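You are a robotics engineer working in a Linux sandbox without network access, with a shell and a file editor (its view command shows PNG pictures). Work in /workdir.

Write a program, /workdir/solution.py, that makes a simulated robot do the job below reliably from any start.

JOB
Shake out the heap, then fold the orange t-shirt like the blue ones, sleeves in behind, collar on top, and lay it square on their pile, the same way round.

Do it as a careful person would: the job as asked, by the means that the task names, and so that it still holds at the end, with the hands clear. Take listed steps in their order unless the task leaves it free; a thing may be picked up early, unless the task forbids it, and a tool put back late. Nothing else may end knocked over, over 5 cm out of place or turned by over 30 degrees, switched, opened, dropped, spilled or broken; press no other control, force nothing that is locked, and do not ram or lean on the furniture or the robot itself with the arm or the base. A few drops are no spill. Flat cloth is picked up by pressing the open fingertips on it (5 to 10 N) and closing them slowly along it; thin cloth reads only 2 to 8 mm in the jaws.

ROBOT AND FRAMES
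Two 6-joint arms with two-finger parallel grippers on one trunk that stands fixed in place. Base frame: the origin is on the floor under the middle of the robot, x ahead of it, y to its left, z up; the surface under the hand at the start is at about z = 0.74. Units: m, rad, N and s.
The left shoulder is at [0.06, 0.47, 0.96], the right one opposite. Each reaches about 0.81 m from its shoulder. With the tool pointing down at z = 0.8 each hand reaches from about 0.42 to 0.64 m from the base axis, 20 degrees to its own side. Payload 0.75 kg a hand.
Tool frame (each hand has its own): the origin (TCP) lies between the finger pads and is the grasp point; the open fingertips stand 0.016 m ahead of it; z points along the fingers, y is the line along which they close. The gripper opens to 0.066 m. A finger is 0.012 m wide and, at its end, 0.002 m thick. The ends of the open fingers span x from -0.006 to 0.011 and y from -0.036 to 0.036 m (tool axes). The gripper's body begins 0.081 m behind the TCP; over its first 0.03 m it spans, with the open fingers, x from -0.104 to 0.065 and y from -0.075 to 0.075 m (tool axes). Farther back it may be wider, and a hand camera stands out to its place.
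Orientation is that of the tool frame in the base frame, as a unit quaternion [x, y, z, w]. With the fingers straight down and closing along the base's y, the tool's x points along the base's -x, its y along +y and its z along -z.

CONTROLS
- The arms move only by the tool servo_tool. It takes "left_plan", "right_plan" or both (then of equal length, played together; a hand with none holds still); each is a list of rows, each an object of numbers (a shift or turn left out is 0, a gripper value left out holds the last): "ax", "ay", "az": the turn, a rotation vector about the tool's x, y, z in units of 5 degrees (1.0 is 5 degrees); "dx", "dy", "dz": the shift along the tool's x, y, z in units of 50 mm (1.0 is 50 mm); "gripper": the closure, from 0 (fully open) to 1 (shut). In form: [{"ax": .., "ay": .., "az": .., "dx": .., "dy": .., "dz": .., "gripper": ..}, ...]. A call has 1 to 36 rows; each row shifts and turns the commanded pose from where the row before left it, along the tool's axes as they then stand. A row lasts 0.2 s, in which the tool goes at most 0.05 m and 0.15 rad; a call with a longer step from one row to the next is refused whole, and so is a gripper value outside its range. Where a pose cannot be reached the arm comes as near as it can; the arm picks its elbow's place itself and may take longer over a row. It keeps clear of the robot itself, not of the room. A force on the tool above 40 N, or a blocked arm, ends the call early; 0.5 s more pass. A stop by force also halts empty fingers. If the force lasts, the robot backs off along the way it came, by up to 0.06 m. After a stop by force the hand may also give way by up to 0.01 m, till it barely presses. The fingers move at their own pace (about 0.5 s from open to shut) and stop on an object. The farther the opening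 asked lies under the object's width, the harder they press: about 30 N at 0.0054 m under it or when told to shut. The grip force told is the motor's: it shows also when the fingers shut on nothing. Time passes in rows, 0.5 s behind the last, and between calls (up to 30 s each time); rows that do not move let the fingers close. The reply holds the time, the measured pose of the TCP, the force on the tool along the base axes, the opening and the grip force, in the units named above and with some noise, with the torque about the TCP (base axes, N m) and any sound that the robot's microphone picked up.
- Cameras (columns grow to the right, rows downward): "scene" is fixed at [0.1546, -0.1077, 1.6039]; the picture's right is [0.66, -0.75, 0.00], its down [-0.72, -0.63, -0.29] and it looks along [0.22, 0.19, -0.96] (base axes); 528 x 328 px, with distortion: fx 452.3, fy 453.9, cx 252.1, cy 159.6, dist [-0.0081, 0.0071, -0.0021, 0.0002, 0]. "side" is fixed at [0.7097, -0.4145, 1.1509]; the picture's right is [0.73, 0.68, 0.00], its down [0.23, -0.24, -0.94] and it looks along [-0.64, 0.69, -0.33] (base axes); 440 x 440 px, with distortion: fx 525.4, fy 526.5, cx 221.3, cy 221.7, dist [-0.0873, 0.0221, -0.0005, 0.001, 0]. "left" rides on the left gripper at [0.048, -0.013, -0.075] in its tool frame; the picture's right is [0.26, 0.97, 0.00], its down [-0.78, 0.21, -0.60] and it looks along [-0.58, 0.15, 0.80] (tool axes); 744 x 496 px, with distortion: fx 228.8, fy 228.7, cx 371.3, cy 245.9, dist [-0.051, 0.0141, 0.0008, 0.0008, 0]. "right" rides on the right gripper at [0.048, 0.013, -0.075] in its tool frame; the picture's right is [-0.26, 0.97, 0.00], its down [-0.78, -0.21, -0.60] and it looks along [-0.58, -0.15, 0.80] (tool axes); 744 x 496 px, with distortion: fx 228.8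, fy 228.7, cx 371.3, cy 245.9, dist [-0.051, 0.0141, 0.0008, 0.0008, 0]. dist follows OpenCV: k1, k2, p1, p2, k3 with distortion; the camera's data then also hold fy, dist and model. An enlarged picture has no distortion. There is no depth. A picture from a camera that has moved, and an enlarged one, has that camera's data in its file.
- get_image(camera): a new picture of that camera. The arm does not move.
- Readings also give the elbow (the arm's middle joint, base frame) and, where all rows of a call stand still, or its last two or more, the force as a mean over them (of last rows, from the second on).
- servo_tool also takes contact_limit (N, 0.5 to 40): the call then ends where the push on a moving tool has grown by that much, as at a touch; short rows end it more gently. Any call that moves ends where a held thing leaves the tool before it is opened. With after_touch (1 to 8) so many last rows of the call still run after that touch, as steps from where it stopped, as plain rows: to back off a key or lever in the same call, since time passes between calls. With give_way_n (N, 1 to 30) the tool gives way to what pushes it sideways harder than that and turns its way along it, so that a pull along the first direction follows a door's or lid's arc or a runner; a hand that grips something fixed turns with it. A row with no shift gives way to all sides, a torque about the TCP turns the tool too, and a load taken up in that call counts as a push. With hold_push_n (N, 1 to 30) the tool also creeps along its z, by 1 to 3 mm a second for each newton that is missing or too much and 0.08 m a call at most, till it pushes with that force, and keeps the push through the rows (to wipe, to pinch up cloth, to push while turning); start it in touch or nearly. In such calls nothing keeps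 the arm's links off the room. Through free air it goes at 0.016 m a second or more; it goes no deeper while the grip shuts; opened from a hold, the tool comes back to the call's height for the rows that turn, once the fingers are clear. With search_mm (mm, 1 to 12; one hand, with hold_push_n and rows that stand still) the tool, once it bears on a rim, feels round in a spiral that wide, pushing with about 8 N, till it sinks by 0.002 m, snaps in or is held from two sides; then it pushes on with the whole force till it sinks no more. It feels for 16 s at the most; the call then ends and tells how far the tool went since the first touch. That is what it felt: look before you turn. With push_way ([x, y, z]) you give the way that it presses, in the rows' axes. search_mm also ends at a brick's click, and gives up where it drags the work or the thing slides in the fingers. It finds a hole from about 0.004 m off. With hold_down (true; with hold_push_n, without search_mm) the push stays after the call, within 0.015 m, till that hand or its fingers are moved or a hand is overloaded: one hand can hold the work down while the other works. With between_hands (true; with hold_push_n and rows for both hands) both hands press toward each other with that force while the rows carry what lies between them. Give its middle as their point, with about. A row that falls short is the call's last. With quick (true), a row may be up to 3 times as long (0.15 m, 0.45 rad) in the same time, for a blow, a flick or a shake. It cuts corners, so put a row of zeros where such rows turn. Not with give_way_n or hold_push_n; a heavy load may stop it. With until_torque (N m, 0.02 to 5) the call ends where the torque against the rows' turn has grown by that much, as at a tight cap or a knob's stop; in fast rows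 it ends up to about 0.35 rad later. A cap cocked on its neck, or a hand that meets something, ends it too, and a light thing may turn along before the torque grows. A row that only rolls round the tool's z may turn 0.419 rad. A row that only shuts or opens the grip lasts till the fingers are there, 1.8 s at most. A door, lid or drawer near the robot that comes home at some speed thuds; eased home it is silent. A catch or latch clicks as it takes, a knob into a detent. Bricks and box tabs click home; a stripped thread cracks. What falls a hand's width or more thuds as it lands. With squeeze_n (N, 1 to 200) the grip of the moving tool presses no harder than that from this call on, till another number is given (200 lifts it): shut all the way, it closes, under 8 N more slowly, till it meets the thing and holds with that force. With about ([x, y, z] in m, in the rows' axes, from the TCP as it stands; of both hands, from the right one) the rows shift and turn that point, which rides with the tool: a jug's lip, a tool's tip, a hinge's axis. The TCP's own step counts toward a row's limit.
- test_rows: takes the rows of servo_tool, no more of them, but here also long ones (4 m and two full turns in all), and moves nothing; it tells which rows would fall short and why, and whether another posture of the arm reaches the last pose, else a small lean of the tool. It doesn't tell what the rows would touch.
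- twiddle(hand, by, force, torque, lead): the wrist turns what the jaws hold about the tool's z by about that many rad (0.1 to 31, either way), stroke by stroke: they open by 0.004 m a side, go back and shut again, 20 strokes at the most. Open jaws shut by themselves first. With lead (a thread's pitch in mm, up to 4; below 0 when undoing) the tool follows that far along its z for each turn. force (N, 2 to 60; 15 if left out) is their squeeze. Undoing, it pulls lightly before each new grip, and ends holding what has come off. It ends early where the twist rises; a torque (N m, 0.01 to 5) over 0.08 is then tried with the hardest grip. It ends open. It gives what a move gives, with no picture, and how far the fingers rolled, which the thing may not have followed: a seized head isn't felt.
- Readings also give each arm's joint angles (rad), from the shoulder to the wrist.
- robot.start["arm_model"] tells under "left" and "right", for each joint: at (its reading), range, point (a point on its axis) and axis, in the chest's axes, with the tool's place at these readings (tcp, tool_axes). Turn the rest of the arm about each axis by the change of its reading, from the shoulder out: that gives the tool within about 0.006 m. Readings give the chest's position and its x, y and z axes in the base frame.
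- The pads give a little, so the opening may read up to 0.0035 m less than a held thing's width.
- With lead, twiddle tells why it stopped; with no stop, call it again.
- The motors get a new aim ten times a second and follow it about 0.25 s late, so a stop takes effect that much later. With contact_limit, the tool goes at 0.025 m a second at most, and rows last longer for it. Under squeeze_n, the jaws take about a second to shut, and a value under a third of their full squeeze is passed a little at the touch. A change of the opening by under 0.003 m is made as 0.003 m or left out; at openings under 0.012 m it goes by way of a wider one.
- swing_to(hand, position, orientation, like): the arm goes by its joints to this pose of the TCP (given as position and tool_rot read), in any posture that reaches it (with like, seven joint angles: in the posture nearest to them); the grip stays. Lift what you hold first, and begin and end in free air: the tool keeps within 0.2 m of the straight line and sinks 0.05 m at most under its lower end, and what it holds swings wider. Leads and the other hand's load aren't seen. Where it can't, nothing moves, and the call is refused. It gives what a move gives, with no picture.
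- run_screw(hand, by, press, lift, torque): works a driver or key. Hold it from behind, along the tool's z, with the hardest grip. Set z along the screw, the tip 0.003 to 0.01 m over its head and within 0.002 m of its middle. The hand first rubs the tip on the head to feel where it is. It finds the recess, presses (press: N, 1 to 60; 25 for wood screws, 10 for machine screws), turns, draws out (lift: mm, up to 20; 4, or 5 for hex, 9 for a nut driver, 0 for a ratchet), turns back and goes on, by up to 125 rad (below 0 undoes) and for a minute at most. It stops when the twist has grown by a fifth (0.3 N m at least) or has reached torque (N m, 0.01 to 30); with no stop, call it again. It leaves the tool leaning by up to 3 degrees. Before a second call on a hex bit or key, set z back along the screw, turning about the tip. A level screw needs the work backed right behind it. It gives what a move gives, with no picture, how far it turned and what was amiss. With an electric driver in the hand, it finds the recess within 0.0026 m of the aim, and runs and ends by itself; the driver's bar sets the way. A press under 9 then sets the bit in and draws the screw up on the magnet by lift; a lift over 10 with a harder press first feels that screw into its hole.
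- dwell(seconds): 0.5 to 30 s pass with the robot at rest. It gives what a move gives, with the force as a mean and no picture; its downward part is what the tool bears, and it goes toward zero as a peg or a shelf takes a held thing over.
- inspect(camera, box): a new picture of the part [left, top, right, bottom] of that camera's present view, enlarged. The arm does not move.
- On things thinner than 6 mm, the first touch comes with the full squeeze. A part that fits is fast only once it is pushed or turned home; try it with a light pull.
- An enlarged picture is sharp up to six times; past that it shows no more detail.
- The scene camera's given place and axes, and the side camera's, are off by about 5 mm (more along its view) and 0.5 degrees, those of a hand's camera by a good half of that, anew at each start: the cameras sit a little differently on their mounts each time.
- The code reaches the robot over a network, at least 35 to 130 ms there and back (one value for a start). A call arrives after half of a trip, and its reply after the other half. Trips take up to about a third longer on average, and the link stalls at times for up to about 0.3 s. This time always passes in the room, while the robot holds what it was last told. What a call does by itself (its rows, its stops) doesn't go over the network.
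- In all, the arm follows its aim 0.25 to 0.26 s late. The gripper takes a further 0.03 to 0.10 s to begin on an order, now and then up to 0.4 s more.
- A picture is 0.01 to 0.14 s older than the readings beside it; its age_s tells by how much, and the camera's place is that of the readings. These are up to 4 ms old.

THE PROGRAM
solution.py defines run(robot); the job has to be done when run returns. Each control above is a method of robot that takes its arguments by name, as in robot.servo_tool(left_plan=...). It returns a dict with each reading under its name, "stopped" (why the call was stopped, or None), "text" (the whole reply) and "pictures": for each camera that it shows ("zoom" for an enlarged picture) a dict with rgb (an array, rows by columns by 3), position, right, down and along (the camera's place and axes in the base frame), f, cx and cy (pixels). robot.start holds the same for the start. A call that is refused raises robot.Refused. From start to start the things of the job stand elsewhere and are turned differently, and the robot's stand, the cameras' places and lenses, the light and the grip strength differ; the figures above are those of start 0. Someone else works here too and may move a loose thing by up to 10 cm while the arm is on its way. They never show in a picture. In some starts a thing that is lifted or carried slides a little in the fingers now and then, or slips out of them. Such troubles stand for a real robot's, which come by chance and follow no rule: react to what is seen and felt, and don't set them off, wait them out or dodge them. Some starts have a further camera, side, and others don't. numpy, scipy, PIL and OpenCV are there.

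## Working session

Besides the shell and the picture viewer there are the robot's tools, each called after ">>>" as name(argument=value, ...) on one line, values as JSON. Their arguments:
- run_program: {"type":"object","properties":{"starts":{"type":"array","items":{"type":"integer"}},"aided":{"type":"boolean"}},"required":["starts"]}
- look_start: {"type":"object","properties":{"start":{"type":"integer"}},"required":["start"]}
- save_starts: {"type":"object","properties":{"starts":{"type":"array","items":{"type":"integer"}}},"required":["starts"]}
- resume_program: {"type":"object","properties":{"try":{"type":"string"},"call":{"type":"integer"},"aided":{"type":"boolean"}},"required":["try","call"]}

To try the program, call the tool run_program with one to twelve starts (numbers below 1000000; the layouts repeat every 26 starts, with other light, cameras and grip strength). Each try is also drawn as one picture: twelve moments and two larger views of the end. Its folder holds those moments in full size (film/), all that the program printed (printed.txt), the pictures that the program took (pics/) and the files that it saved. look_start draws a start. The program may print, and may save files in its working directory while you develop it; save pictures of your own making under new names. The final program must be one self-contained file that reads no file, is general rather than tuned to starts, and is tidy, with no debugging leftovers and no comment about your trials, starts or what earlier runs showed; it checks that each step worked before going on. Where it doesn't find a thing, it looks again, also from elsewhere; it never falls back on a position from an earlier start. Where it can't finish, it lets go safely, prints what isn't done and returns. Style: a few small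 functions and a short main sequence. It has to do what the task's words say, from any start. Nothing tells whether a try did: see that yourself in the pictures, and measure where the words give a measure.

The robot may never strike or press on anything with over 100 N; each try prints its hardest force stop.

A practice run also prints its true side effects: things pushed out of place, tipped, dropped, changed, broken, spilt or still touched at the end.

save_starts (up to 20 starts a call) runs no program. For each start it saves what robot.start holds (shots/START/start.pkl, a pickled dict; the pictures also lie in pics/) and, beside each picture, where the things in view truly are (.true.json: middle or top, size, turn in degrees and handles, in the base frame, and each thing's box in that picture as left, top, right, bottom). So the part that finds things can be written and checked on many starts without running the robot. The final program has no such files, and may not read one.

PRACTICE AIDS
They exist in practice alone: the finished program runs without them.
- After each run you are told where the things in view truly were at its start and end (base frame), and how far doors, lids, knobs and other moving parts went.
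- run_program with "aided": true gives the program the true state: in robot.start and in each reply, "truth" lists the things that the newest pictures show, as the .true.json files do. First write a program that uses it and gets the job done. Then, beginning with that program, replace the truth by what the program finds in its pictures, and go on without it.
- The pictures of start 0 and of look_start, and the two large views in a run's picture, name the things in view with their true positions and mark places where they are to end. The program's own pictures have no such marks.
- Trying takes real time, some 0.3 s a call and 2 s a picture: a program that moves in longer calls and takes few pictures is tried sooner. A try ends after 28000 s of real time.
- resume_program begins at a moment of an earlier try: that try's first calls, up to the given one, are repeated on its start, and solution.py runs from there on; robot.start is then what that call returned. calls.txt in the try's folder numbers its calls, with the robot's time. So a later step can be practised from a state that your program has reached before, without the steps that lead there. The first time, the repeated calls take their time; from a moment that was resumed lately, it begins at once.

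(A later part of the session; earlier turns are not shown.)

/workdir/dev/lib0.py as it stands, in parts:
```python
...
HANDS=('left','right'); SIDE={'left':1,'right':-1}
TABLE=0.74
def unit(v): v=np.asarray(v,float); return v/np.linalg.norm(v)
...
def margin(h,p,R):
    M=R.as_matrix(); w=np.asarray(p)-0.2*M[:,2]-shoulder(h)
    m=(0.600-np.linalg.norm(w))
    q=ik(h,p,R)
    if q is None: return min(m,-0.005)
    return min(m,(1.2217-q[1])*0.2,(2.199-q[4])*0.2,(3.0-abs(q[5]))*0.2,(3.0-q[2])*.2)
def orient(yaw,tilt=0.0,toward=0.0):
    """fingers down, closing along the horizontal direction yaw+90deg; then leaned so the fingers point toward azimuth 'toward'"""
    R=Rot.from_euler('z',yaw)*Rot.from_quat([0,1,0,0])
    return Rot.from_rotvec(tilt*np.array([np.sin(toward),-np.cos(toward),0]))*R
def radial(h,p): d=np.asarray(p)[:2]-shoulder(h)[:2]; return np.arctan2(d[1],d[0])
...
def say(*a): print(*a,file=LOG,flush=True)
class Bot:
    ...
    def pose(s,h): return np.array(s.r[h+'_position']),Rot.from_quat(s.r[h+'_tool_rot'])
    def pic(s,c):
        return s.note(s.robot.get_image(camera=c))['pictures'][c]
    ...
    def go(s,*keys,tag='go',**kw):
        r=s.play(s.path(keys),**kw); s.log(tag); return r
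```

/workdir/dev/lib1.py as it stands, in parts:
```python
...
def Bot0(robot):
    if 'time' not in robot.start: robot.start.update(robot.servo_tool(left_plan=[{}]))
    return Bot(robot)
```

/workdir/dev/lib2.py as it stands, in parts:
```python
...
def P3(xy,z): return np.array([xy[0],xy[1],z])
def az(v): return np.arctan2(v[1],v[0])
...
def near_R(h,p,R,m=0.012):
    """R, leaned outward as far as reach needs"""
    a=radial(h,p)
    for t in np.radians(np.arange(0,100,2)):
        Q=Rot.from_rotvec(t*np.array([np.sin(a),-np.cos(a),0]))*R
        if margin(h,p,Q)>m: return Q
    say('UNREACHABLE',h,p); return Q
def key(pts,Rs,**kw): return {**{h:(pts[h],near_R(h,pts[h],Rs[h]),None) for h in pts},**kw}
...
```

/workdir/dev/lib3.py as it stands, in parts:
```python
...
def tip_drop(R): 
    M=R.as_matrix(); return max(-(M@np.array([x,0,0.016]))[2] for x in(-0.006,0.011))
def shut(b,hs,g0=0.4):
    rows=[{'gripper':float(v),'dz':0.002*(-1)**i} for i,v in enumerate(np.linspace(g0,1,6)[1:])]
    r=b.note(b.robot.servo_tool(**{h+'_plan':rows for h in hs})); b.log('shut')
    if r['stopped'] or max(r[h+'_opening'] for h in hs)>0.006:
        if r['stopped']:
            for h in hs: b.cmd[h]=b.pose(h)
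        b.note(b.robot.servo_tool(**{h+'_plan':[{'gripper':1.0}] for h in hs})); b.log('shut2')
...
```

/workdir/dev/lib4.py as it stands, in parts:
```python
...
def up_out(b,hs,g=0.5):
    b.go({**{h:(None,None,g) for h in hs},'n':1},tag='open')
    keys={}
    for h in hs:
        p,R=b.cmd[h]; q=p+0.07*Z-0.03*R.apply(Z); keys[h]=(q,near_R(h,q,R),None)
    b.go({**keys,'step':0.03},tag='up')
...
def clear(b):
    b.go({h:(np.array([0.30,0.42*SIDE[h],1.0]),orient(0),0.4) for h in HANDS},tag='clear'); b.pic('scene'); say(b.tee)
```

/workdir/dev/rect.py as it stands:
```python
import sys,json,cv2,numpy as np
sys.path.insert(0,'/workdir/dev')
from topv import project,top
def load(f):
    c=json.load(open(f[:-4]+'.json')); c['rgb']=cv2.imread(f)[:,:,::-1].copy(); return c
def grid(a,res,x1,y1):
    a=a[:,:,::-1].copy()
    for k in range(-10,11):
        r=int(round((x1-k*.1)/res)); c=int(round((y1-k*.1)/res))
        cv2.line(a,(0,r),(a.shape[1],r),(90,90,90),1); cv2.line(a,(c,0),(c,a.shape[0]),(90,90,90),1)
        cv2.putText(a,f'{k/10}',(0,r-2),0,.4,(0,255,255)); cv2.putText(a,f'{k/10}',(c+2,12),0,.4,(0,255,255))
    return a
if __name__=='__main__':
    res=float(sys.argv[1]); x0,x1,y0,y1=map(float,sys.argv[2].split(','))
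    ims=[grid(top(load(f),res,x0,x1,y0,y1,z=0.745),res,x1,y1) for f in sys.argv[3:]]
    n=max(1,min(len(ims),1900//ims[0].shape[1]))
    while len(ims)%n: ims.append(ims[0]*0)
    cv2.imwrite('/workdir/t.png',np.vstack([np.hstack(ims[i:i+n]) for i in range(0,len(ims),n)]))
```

View /workdir/t.png

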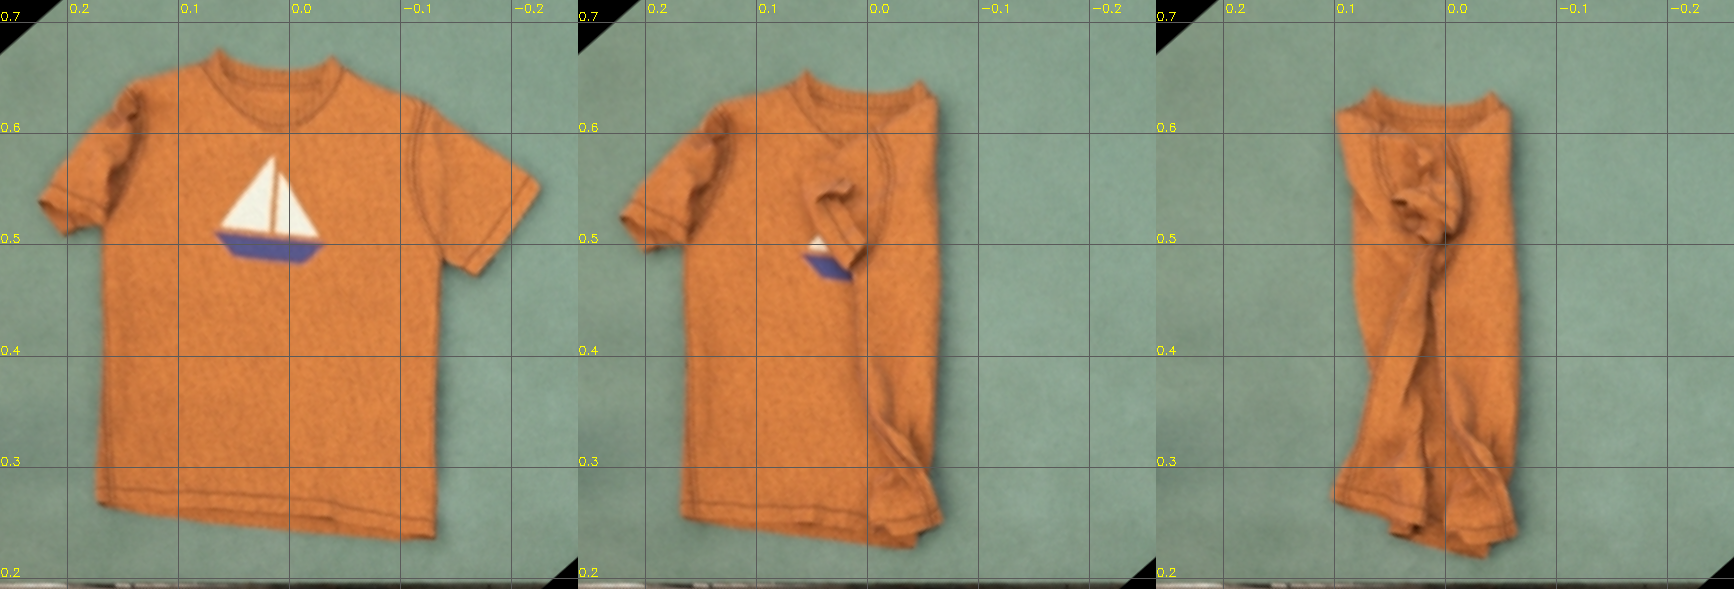

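```bash
cd /workdir; cat > dev/lib5.py <<'EOF'
def edge_R(h,p,inward,tilt):
    """closing line along 'inward' (seen from above); fingers leaned by tilt toward inward"""
    a=az(inward); rad=radial(h,p)*0.5
    yaw=(a-np.pi/2-rad+np.pi/2)%np.pi-np.pi/2+rad
    return orient(yaw,tilt,a)
def edge_grab(b,h,e,inward,tilt=0.0,g=0.4,out=0.012,press=0.007,slide=0.0,z=TABLE):
    """outer fingertip lands 'out' outside of the edge point e"""
    n=P3(unit(inward),0); R=edge_R(h,P3(e,z),inward,tilt)
    def tcp(tip,g):
        half=0.033*(1-g)+0.001; y=R.apply([0,1,0]); y=y*np.sign(y@n)
        return tip+half*y-0.016*R.apply(Z)
    tip=P3(e,z)-out*n; p=tcp(tip,g)
    if margin(h,p,R)<0.005: say('tight',margin(h,p,R))
    b.go({h:(p+0.07*Z,R,g)},{h:(p+0.018*Z,None,None),'step':0.03},tag='hover')
    E=(p-b.pose(h)[0])*[1,1,0]
    b.go({h:(p+E-press*Z,None,None),'n':2},tag='press'); say(np.round((b.pose(h)[0]-p)*1000))
    if slide:
        tip=tip+slide*n
        b.go({h:(tcp(tip,g)+E-press*Z,None,None),'step':0.008},tag='slide'); b.pic(h)
        b.go(*[{h:(tcp(tip,v)+E-press*Z*(1.3-v),None,v)} for v in np.linspace(g,1,6)[1:]],tag='shut')
    else:
        b.pic(h); shut(b,[h],g)
    b.pic(h)
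    return R
def flip_to(b,h,end,inward,tilt0,tilt1,lift=0.8,zend=TABLE+0.022,n=8):
    """carry the fingertips on an arc to 'end', turning the wrist from tilt0 to tilt1"""
    p0,R0=b.cmd[h]; t0=b.pose(h)[0]+R0.apply([0,0,0.012]); t0[2]=TABLE+0.004; d=P3(end,zend-0.012)-t0; L=np.linalg.norm(d[:2]); a=az(inward); keys=[]
    for i in range(1,n+1):
        t=i/n; R=Rot.from_rotvec((tilt1-tilt0)*t*np.array([np.sin(a),-np.cos(a),0]))*R0
        tip=t0+d*(1-np.cos(np.pi*t))/2+Z*lift*L/2*np.sin(np.pi*t)
        R=near_R(h,tip-R.apply([0,0,0.012]),R)
        keys.append({h:(tip-R.apply([0,0,0.012]),R,None)})
    b.go(*keys,tag='fold')
def away(b,h): b.go({h:(np.array([0.32,0.38*SIDE[h],0.95]),orient(0),0.4)},tag='away')
EOF
cat > dev/e10.py <<'EOF'
def run(robot):
    b=Bot0(robot); oc=np.array(b.tee['own_corners'])[:,:2]
    W=0.0945; y0=0.012
    for h,cuff,tilt,slide in(('right',np.array([0.522,-0.200]),0.0,0),('left',np.array([0.525,0.208]),0.6,0.028)):
        s=SIDE[h]; inw=np.array([0,-s]); mir=lambda p: np.array([p[0],2*(y0+s*W)-p[1]])
        edge_grab(b,h,cuff,inw,tilt,slide=slide); flip_to(b,h,mir(cuff)+s*np.array([0,0.02]),inw,tilt,-0.3); up_out(b,[h]); away(b,h); b.pic('scene')
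        oc=np.array(b.tee['own_corners'])[:,:2]; e=oc[0 if h=='left' else 1]+[0.02,0]
        edge_grab(b,h,e,inw,tilt,slide=slide); flip_to(b,h,mir(e)+s*np.array([0,0.02]),inw,tilt,-0.5); up_out(b,[h]); away(b,h); b.pic('scene')
EOF
./mk dev/lib[0-5].py dev/e10.py
```

```text
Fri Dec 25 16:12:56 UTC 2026
```

>>> resume_program(try="runs/013_start0", call=42, aided=true)

```text
start 0: the program ran to its end; ended at 131 s after 42 calls; force stops 1, the hardest at 40 N; side effects: none; picture: runs/015_start0/film.png
truly, at the start (base frame, m): orange t-shirt middle [0.346, -0.042, 0.774], its own corners (two of the hem, then the upper outer ends) [[0.277, -0.037, 0.742], [0.333, -0.042, 0.741], [0.367, -0.138, 0.741], [0.293, 0.044, 0.745]], the middle of its top edge [0.437, -0.055, 0.742], 21% lying open
truly, at the end (base frame, m): orange t-shirt middle [0.477, 0.008, 0.748], its own corners (two of the hem, then the upper outer ends) [[0.276, 0.114, 0.764], [0.267, -0.138, 0.743], [0.559, 0.021, 0.757], [0.549, 0.027, 0.755]], the middle of its top edge [0.665, 0.001, 0.743], 61% lying open; folded blue t-shirt middle [0.413, -0.508, 0.779], turned -89.0 degrees; folded blue t-shirt middle [0.423, -0.504, 0.758], turned -91.0 degrees; pile board middle [0.418, -0.503, 0.744], turned -90.0 degrees
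```

```bash
cd /workdir; ./show 1 | grep -vE "^\[(away|up|open|hover)"; D=$(ls -d runs/* | tail -1); python3 dev/rect.py 0.0011 0.19,0.72,-0.26,0.26 $(ls $D/pics/*scene.png | tail -4); cp t.png t1.png; python3 - <<EOF
import glob,cv2,numpy as np
fs=sorted(glob.glob('$D/pics/*left.png')+glob.glob('$D/pics/*right.png'))[-8:]
ims=[cv2.resize(cv2.imread(f)[60:330,190:560],(472,344)) for f in fs]
a=np.vstack([np.hstack(ims[:4]),np.hstack(ims[4:])]); t=cv2.imread('t1.png'); t=cv2.resize(t,(a.shape[1],t.shape[0]*a.shape[1]//t.shape[1]))
cv2.imwrite('t.png',np.vstack([t,a]))
EOF
```

```text
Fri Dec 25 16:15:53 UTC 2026
runs/015_start0 84 130.9 s get_image
[press] t=82.5 l:[0.303, 0.448, 1.083] e=[-1, 0, 0] o=39.8 r:[0.526, -0.192, 0.756] e=[2, -9, 7] o=39.8  
[ 3. -1.  0.]
[shut] t=84.5 l:[0.303, 0.448, 1.083] e=[-1, 1, 0] o=39.8 r:[0.525, -0.186, 0.757] e=[2, -3, 8] o=2.3  
[fold] t=86.9 l:[0.302, 0.448, 1.083] e=[-1, 1, 0] o=39.8 r:[0.519, 0.007, 0.766] e=[3, -6, 5] o=2.0  
[press] t=95.2 l:[0.302, 0.449, 1.083] e=[-2, 1, -1] o=39.8 r:[0.291, -0.127, 0.756] e=[3, -7, 7] o=38.6  
[3. 1. 0.]
[shut] t=96.8 l:[0.302, 0.449, 1.083] e=[-2, 1, -1] o=39.8 r:[0.291, -0.122, 0.755] e=[3, -2, 6] o=0.0  
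[fold] t=99.0 l:[0.302, 0.449, 1.083] e=[-2, 1, -1] o=39.8 r:[0.289, -0.053, 0.756] e=[1, -10, -4] o=0.0  
[press] t=107.6 l:[0.525, 0.216, 0.768] e=[-2, 10, 10] o=39.4 r:[0.32, -0.382, 0.95] e=[0, -3, 0] o=40.2  
[0. 4. 3.]
STOP stopped in row 2 (left hand): the force on the tool passed its limit at 40 N (the readings are from after the stop); the commanded pose is now the measured one {}
[slide] t=108.5 l:[0.526, 0.216, 0.769] e=[0, 0, 0] o=39.8 r:[0.32, -0.382, 0.95] e=[0, -3, 0] o=40.2 stopped in row 2 (left hand): the force on the tool passed its limit at 40 N (the readings are fro
[shut] t=110.1 l:[0.531, 0.19, 0.759] e=[3, -4, 8] o=2.7 r:[0.32, -0.382, 0.95] e=[0, -3, 0] o=40.2  
[fold] t=112.3 l:[0.524, 0.027, 0.765] e=[4, 1, 4] o=2.7 r:[0.32, -0.382, 0.95] e=[0, -3, 0] o=40.2  
[press] t=120.5 l:[0.298, 0.108, 0.77] e=[10, -2, 12] o=38.2 r:[0.32, -0.382, 0.95] e=[0, -3, 0] o=40.2  
[ 7. -5.  5.]
[slide] t=121.9 l:[0.302, 0.08, 0.77] e=[13, -1, 12] o=38.6 r:[0.32, -0.382, 0.95] e=[0, -3, 0] o=40.2  
[shut] t=123.5 l:[0.295, 0.088, 0.76] e=[6, -10, 9] o=2.3 r:[0.32, -0.382, 0.95] e=[0, -3, 0] o=40.2  
[fold] t=125.8 l:[0.296, 0.121, 0.761] e=[4, 2, 1] o=2.3 r:[0.32, -0.382, 0.95] e=[0, -3, 0] o=40.2  
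```

View /workdir/t.png

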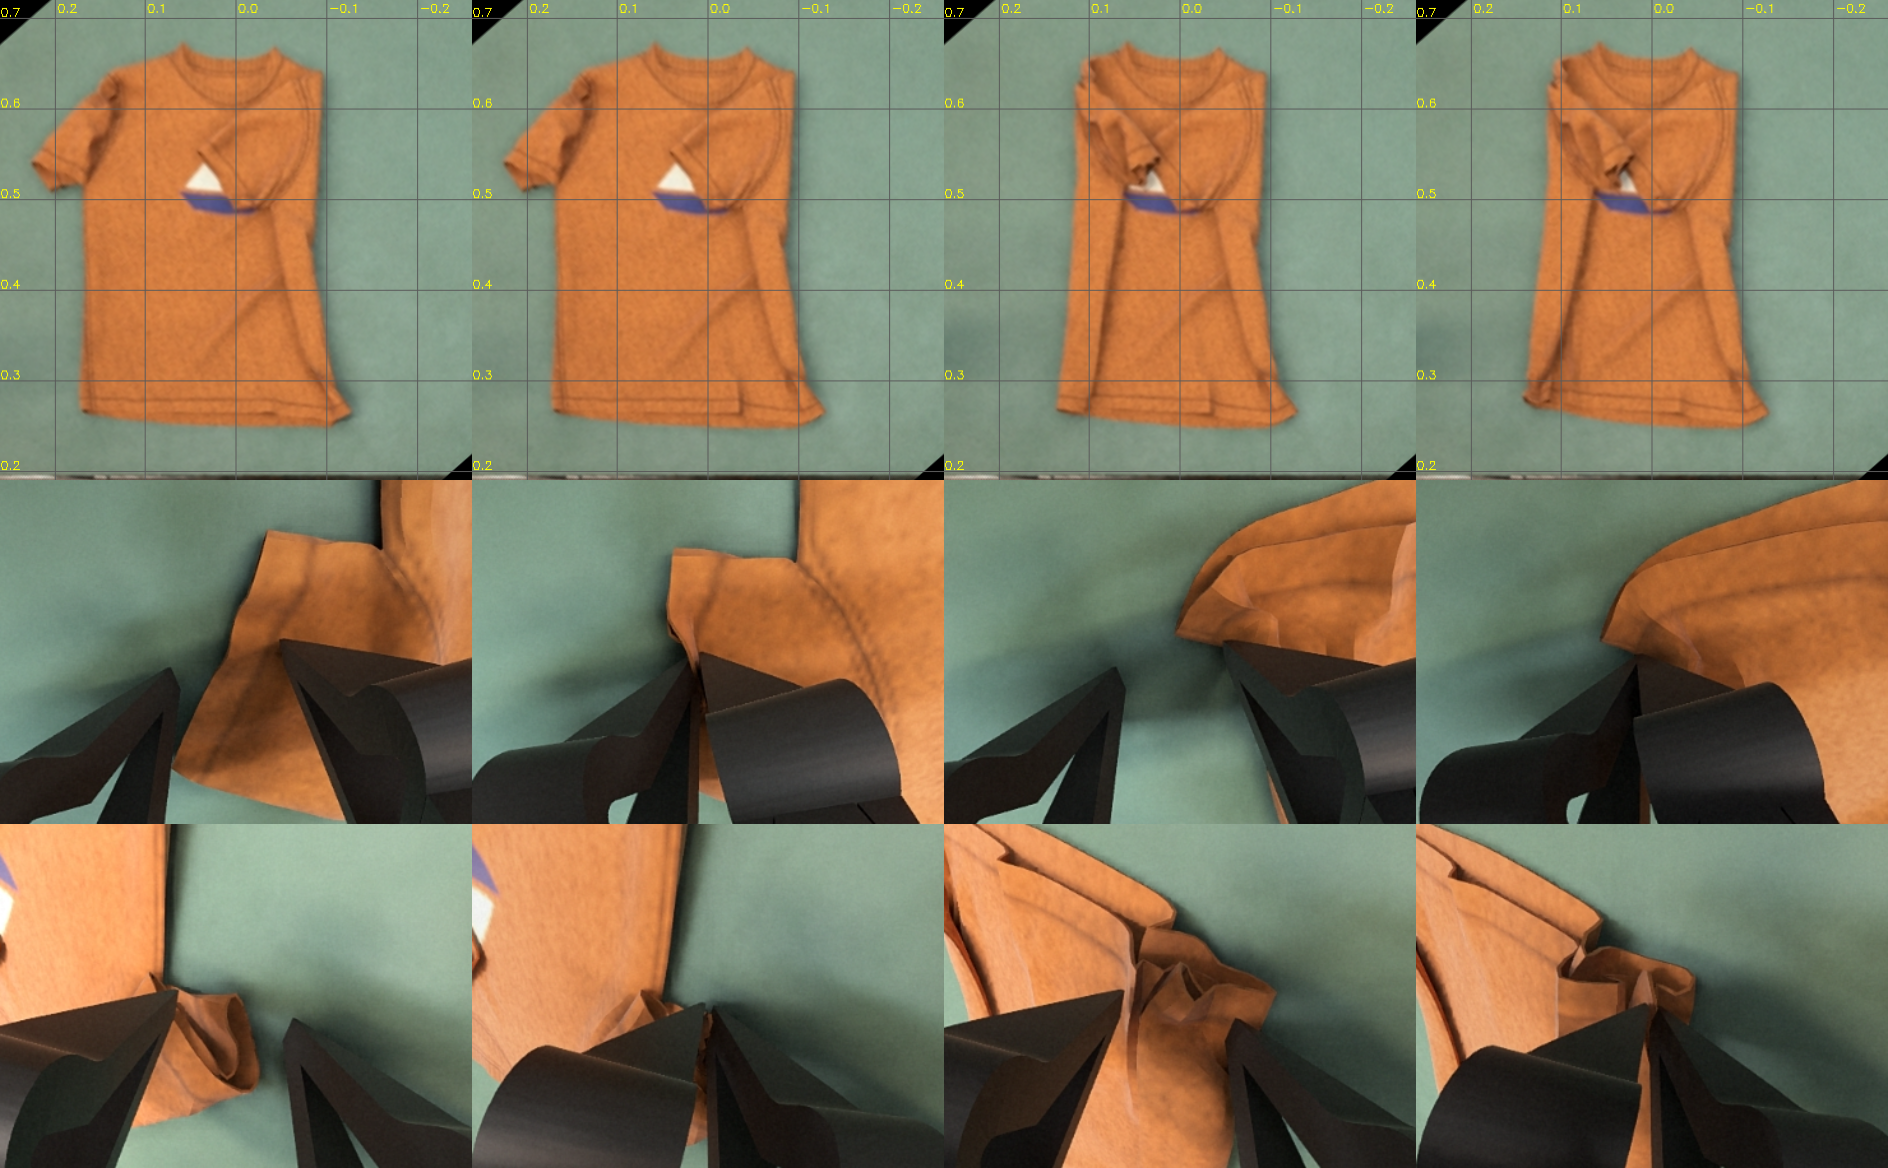

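```bash
cd /workdir; grep -n get_image runs/015_start0/calls.txt | tail -5 | tr '\n' ' '; cat >> dev/lib5.py <<'EOF'
def two_edge(b,E,inward,leanout=0.3,g=0.4,out=0.012,press=0.007):
    n=P3(unit(inward),0); R={};P={}
    for h in E:
        R[h]=orient(az(inward)-SIDE[h]*np.pi/2,leanout,az(inward)-SIDE[h]*np.pi/2)
        P[h]=P3(E[h],TABLE+tip_drop(R[h]))+(0.033*(1-g)+0.001-out)*n-R[h].apply([0,0,0.016])*[1,1,0]
    b.go({h:(P[h]+0.07*Z,R[h],g) for h in P},{**{h:(P[h]+0.018*Z,None,None) for h in P},'step':0.03},tag='hover')
    D={h:(P[h]-b.pose(h)[0])*[1,1,0] for h in P}
    b.go({**{h:(P[h]+D[h]-press*Z,None,None) for h in P},'n':2},tag='press')
    shut(b,list(P),g)
EOF
cat > dev/e11.py <<'EOF'
def run(robot):
    b=Bot0(robot)
    two_edge(b,{'left':(0.266,0.095),'right':(0.255,-0.075)},[1,0])
    b.pic('scene')
    y={h:b.pose(h)[0][1] for h in HANDS}; R0={h:b.cmd[h][1] for h in HANDS}
    x0=0.265; x1=0.635; keys=[]
    for t in np.linspace(0,1,13)[1:]:
        pts={h:np.array([x0+(x1-x0)*(1-np.cos(np.pi*t))/2,y[h],TABLE+0.02+0.02*t+0.15*np.sin(np.pi*t)]) for h in HANDS}
        keys.append(key(pts,R0))
    b.go(*keys,tag='half'); b.pic('scene'); up_out(b,HANDS); clear(b)
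EOF
./mk dev/lib[0-5].py dev/e11.py
```

```text
68:68 110.1 s get_image 73:73 117.2 s get_image 77:77 121.9 s get_image 79:79 123.5 s get_image 84:84 130.9 s get_image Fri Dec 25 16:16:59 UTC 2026
```

>>> resume_program(try="runs/015_start0", call=73, aided=true)

```text
start 0: the program ran to its end; ended at 139 s after 11 calls; force stops 1, the hardest at 40 N; side effects: none; picture: runs/016_start0/film.png
truly, at the start (base frame, m): orange t-shirt middle [0.346, -0.042, 0.774], its own corners (two of the hem, then the upper outer ends) [[0.277, -0.037, 0.742], [0.333, -0.042, 0.741], [0.367, -0.138, 0.741], [0.293, 0.044, 0.745]], the middle of its top edge [0.437, -0.055, 0.742], 21% lying open
truly, at the end (base frame, m): orange t-shirt middle [0.55, 0.003, 0.753], its own corners (two of the hem, then the upper outer ends) [[0.638, 0.094, 0.773], [0.622, -0.111, 0.774], [0.549, 0.017, 0.752], [0.54, 0.023, 0.752]], the middle of its top edge [0.653, 0.001, 0.742], 29% lying open; folded blue t-shirt middle [0.413, -0.508, 0.779], turned -89.0 degrees; folded blue t-shirt middle [0.423, -0.504, 0.758], turned -91.0 degrees; pile board middle [0.418, -0.503, 0.744], turned -90.0 degrees
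```

```bash
cd /workdir; ./show 1 | grep -vE "^\[(away|up|open|hover)"; D=$(ls -d runs/* | tail -1); python3 dev/rect.py 0.0011 0.19,0.72,-0.26,0.26 $(ls $D/pics/*scene.png | tail -3)
```

```text
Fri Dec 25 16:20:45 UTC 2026
runs/016_start0 84 139.3 s get_image
[press] t=121.5 l:[0.279, 0.096, 0.762] e=[6, 4, 10] o=39.4 r:[0.269, -0.076, 0.76] e=[8, -1, 8] o=39.8  
[shut] t=128.7 l:[0.281, 0.093, 0.762] e=[8, 0, 11] o=7.0 r:[0.268, -0.073, 0.759] e=[7, 2, 8] o=3.1  
[shut2] t=129.4 l:[0.281, 0.093, 0.762] e=[8, 0, 11] o=7.0 r:[0.268, -0.073, 0.759] e=[7, 2, 8] o=3.1  
[half] t=133.7 l:[0.63, 0.095, 0.779] e=[-5, 2, -1] o=2.7 r:[0.634, -0.07, 0.781] e=[-1, 3, 1] o=3.1  
[clear] t=139.2 l:[0.299, 0.421, 1.0] e=[-1, 1, 0] o=39.8 r:[0.302, -0.417, 0.999] e=[2, 3, -1] o=40.2  
```

View /workdir/t.png

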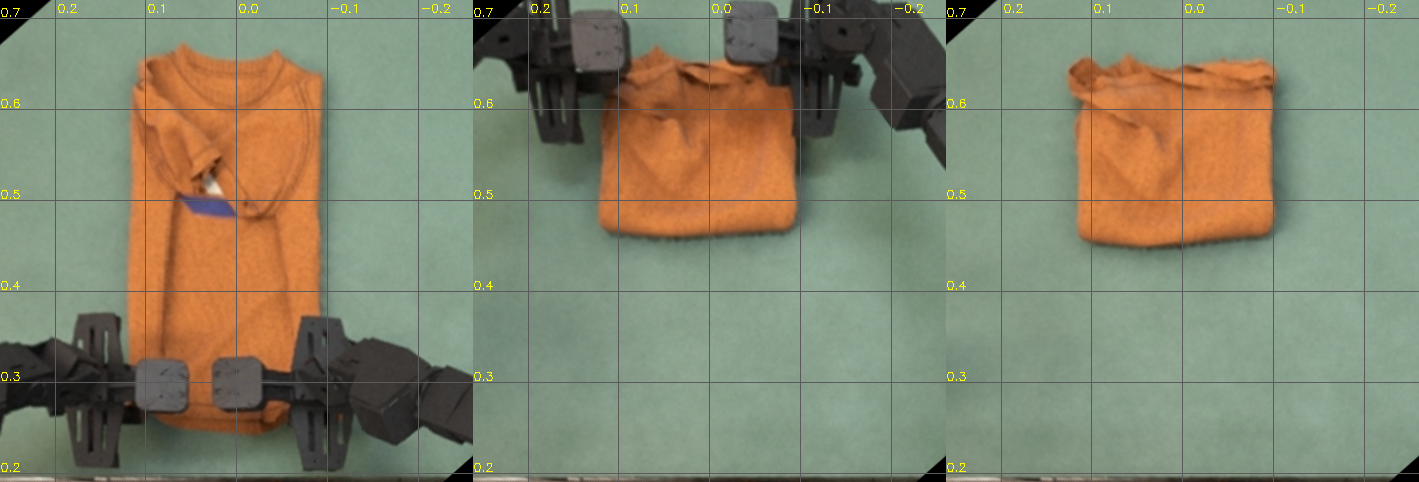

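```bash
cd /workdir; ls; ls dev runs; cat mk show; cat dev/lib0.py dev/lib1.py
```

```text
__pycache__
dev
m_scene.png
mk
pics
runs
shots
show
solution.py
start0
t.png
t1.png
dev:
e1.py
e10.py
e11.py
e2.py
e3.py
e4.py
e5.py
e6.py
e7.py
e8.py
e9.py
lib0.py
lib1.py
lib2.py
lib3.py
lib4.py
lib5.py
rect.py
sheet.py
topv.py

runs:
003_start11
004_start11
005_start11
007_start11
007_start24
007_start4
008_start0
008_start11
008_start14
008_start19
008_start24
008_start4
009_start0
010_start0
011_start0
012_start0
013_start0
014_start0
015_start0
016_start0
#!/bin/bash
cat "$@" > /workdir/solution.py; python3 -m py_compile /workdir/solution.py; date
#!/bin/bash
# show N : log and last N pictures of the newest run
cd /workdir; date; D=$(ls -d runs/* | tail -1); echo $D $(tail -1 $D/calls.txt); grep -v "'name'" $D/log.txt | sed -E 's/ F=\[[^]]*\]//g; s/ real=[0-9]+//' | cut -c1-200
python3 dev/sheet.py ${2:-3} ${3:-400} $(ls $D/pics/*.png | tail -$1)
import time
import numpy as np, cv2
from scipy.spatial.transform import Rotation as Rot
HANDS=('left','right'); SIDE={'left':1,'right':-1}
TABLE=0.74
def unit(v): v=np.asarray(v,float); return v/np.linalg.norm(v)
def shoulder(h): return np.array([0.06,0.47*SIDE[h],0.96])
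def ik(h,p,R):
    """joint angles (waist, shoulder, elbow, roll, pitch, twist) for the right-arm sign convention, or None"""
    M=R.as_matrix(); w=np.asarray(p)-0.2*M[:,2]-shoulder(h)
    az=np.arctan2(w[1],w[0]); r=np.hypot(w[0],w[1]); d=np.linalg.norm(w)
    a,b=0.306,0.300
    if d>a+b-1e-4 or d<0.05: return None
    th=np.arctan2(r,w[2]); up=th-np.arccos((a*a+d*d-b*b)/(2*a*d)); fore=th+np.arccos((b*b+d*d-a*a)/(2*b*d))
    F=Rot.from_euler('ZY',[az,fore])
    e=(F.inv()*R).as_euler('ZYZ')
    return np.array([az,up-0.1974,fore-up+0.1974,e[0],e[1],e[2]])
def margin(h,p,R):
    M=R.as_matrix(); w=np.asarray(p)-0.2*M[:,2]-shoulder(h)
    m=(0.600-np.linalg.norm(w))
    q=ik(h,p,R)
    if q is None: return min(m,-0.005)
    return min(m,(1.2217-q[1])*0.2,(2.199-q[4])*0.2,(3.0-abs(q[5]))*0.2,(3.0-q[2])*.2)
def orient(yaw,tilt=0.0,toward=0.0):
    """fingers down, closing along the horizontal direction yaw+90deg; then leaned so the fingers point toward azimuth 'toward'"""
    R=Rot.from_euler('z',yaw)*Rot.from_quat([0,1,0,0])
    return Rot.from_rotvec(tilt*np.array([np.sin(toward),-np.cos(toward),0]))*R
def radial(h,p): d=np.asarray(p)[:2]-shoulder(h)[:2]; return np.arctan2(d[1],d[0])
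def lean(h,p,yaw,m=0.015,t0=0):
    for t in np.radians(np.arange(t0,95,3)):
        R=orient(yaw,t,radial(h,p))
        if margin(h,p,R)>m: return R
    say('UNREACHABLE',h,p); return orient(yaw,np.radians(45),radial(h,p))
LOG=open('log.txt','w')
def say(*a): print(*a,file=LOG,flush=True)
class Bot:
    def __init__(s,robot):
        s.robot=robot; s.t0=time.time(); s.note(robot.start)
        s.cmd={h:s.pose(h) for h in HANDS}
    def note(s,r):
        if 'time' in r: s.r=r
        if r.get('truth'):
            for t in r['truth']:
                if t['name'].startswith('orange'): s.tee=t
        return r
    def pose(s,h): return np.array(s.r[h+'_position']),Rot.from_quat(s.r[h+'_tool_rot'])
    def pic(s,c):
        return s.note(s.robot.get_image(camera=c))['pictures'][c]
    def log(s,tag):
        r=s.r
        say(f"[{tag}] t={r['time']:.1f} real={time.time()-s.t0:.0f}",*[f"{h[0]}:{np.round(r[h+'_position'],3).tolist()} e={np.round((s.pose(h)[0]-s.cmd[h][0])*1000).astype(int).tolist()} o={r[h+'_opening']*1000:.1f} F={r[h+'_ft_force']}" for h in HANDS],r['stopped'] or '',[k for k in r if 'reach' in k or 'sound' in k] or '')
    def play(s,paths,**kw):
        """paths: hand -> list of (p,R,grip)"""
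        n=max(len(v) for v in paths.values())
        for i in range(0,n,36):
            args={}
            for h,path in paths.items():
                p,R=s.cmd[h]; rows=[]
                for k in range(i,min(i+36,n)):
                    pk,Rk,g=path[min(k,len(path)-1)]
                    d=R.inv().apply(pk-p)/0.05; a=(R.inv()*Rk).as_rotvec()/np.radians(5)
                    row=dict(zip(('dx','dy','dz','ax','ay','az'),map(float,[*d,*a])))
                    if g is not None: row['gripper']=float(g)
                    rows.append(row); p,R=np.array(pk,float),Rk
                args[h+'_plan']=rows; s.cmd[h]=(p,R)
            r=s.note(s.robot.servo_tool(**args,**kw))
            if r['stopped'] or any('reach' in k for k in r):
                say('STOP',r['stopped'],{k:v for k,v in r.items() if 'reach' in k})
                for h in paths: s.cmd[h]=s.pose(h)
                break
        return r
    def path(s,keys,step=0.045,turn=0.14):
        """keys: list of dict hand -> (p,R,grip) (+ 'n', 'step'); straight pieces between them"""
        hs=[h for h in HANDS if any(h in k for k in keys)]
        cur={h:(*s.cmd[h],None) for h in hs}; out={h:[] for h in hs}
        for k in keys:
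            nxt={}
            for h in hs:
                p,R,g=k.get(h,(None,None,None))
                nxt[h]=(cur[h][0] if p is None else np.array(p,float),cur[h][1] if R is None else R,g)
            n=max([k.get('n',1)]+[int(np.ceil(max(np.linalg.norm(nxt[h][0]-cur[h][0])/k.get('step',step),(cur[h][1].inv()*nxt[h][1]).magnitude()/k.get('turn',turn))-1e-6)) for h in hs])
            for h in hs:
                rv=(cur[h][1].inv()*nxt[h][1]).as_rotvec()
                for i in range(1,n+1):
                    out[h].append((cur[h][0]+(nxt[h][0]-cur[h][0])*i/n,cur[h][1]*Rot.from_rotvec(rv*i/n),nxt[h][2]))
            cur=nxt
        return out
    def go(s,*keys,tag='go',**kw):
        r=s.play(s.path(keys),**kw); s.log(tag); return r
OTHER={'left':'right','right':'left'}
def best_yaw(h,p,yaw):
    # closing line is the same for yaw+pi
    ref=radial(h,p)*0.5
    return (yaw-ref+np.pi/2)%np.pi-np.pi/2+ref
def pinch(b,h,xy,yaw,g=0.4):
    p=np.array([*xy[:2],TABLE+0.016]); yaw=best_yaw(h,p,yaw)
    R=lean(h,p+[0,0,0.06],yaw,t0=6)
    b.go({h:(p+[0,0,0.08],R,g)},{h:(p+[0,0,0.0],R,g),'step':0.03},tag='down')
    b.go({h:(p+[0,0,-0.002],R,0.55)},{h:(None,None,0.7)},{h:(p,None,0.85)},{h:(p+[0,0,0.002],None,1.0)},{h:(p+[0,0,0.004],None,1.0)},tag='shut')
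def park(h): 
    p=np.array([0.33,0.40*SIDE[h],1.05]); return (p,orient(0),0.4)
def hang_and_trail(b,h,y0):
    s=SIDE[h]; top=np.array([0.40,y0,1.36]); R=lean(h,top,radial(h,top),t0=70)
    b.go({h:(b.cmd[h][0]+[0,0,0.1],None,None)},{h:(top,R,None)},tag='lift')
    keys=[]
    for k in range(2): keys+=[{h:(top-[0,0,0.11],None,None),'step':0.14},{h:(None,None,None)},{h:(top,None,None),'step':0.14},{h:(None,None,None)}]
    b.go(*keys,tag='shake',quick=True)
    b.pic('scene'); say(b.tee)
    oc=np.array(b.tee['own_corners']); L=top[2]-oc[:,2].min()
    z0=TABLE+L+0.01; p1=np.array([0.40,y0,z0]); p2=np.array([0.40,y0+s*0.25,z0-0.19])
    b.go({h:(p1,None,None)},{h:(p2,lean(h,p2,radial(h,p2),t0=45),None),'step':0.035},tag='trail')
    b.pic('scene'); b.pic('side'); say(b.tee)
    oc=np.array(b.tee['own_corners']); k=np.argmax(np.linalg.norm(oc-p2,axis=1)); return oc[k],k

def both_lay(b,far=False,yc=0.0,w0=0.2):
    Q={h:np.array([0.48,yc+w0*SIDE[h],1.22]) for h in HANDS}
    b.go({h:(b.cmd[h][0]+[0,0,0.08],None,None) for h in HANDS},{h:(Q[h],lean(h,Q[h],radial(h,Q[h])*0.5,t0=50),None) for h in HANDS},tag='both')
    for w in np.arange(w0+0.015,0.30,0.012):
        b.go({h:([0.48,yc+w*SIDE[h],1.22],None,None) for h in HANDS},tag='spread')
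        gap=b.pose('left')[0][1]-b.pose('right')[0][1]
        if 2*w-gap>0.020: break
    w=gap/2
    b.pic('side'); say(b.tee)
    keys=[]
    for x,z,t in(((0.27,1.18,50),(0.32,1.08,40),(0.66,0.775,30)) if far else ((0.66,1.18,70),(0.62,1.08,55),(0.27,0.775,10))):
        keys.append({h:([x,yc+w*SIDE[h],z],lean(h,[x,yc+w*SIDE[h],z],radial(h,[x,yc+w*SIDE[h]])*0.5,t0=t),None) for h in HANDS})
    b.go(*keys,tag='lay')
    b.go({**{h:(b.cmd[h][0]+[0,0,0.01],None,0.3) for h in HANDS},'n':3},{h:(b.cmd[h][0]+[0,0,0.1],None,0.3) for h in HANDS},{h:park(h) for h in HANDS},tag='away')
    b.pic('scene'); say(b.tee)
def Bot0(robot):
    if 'time' not in robot.start: robot.start.update(robot.servo_tool(left_plan=[{}]))
    return Bot(robot)
```

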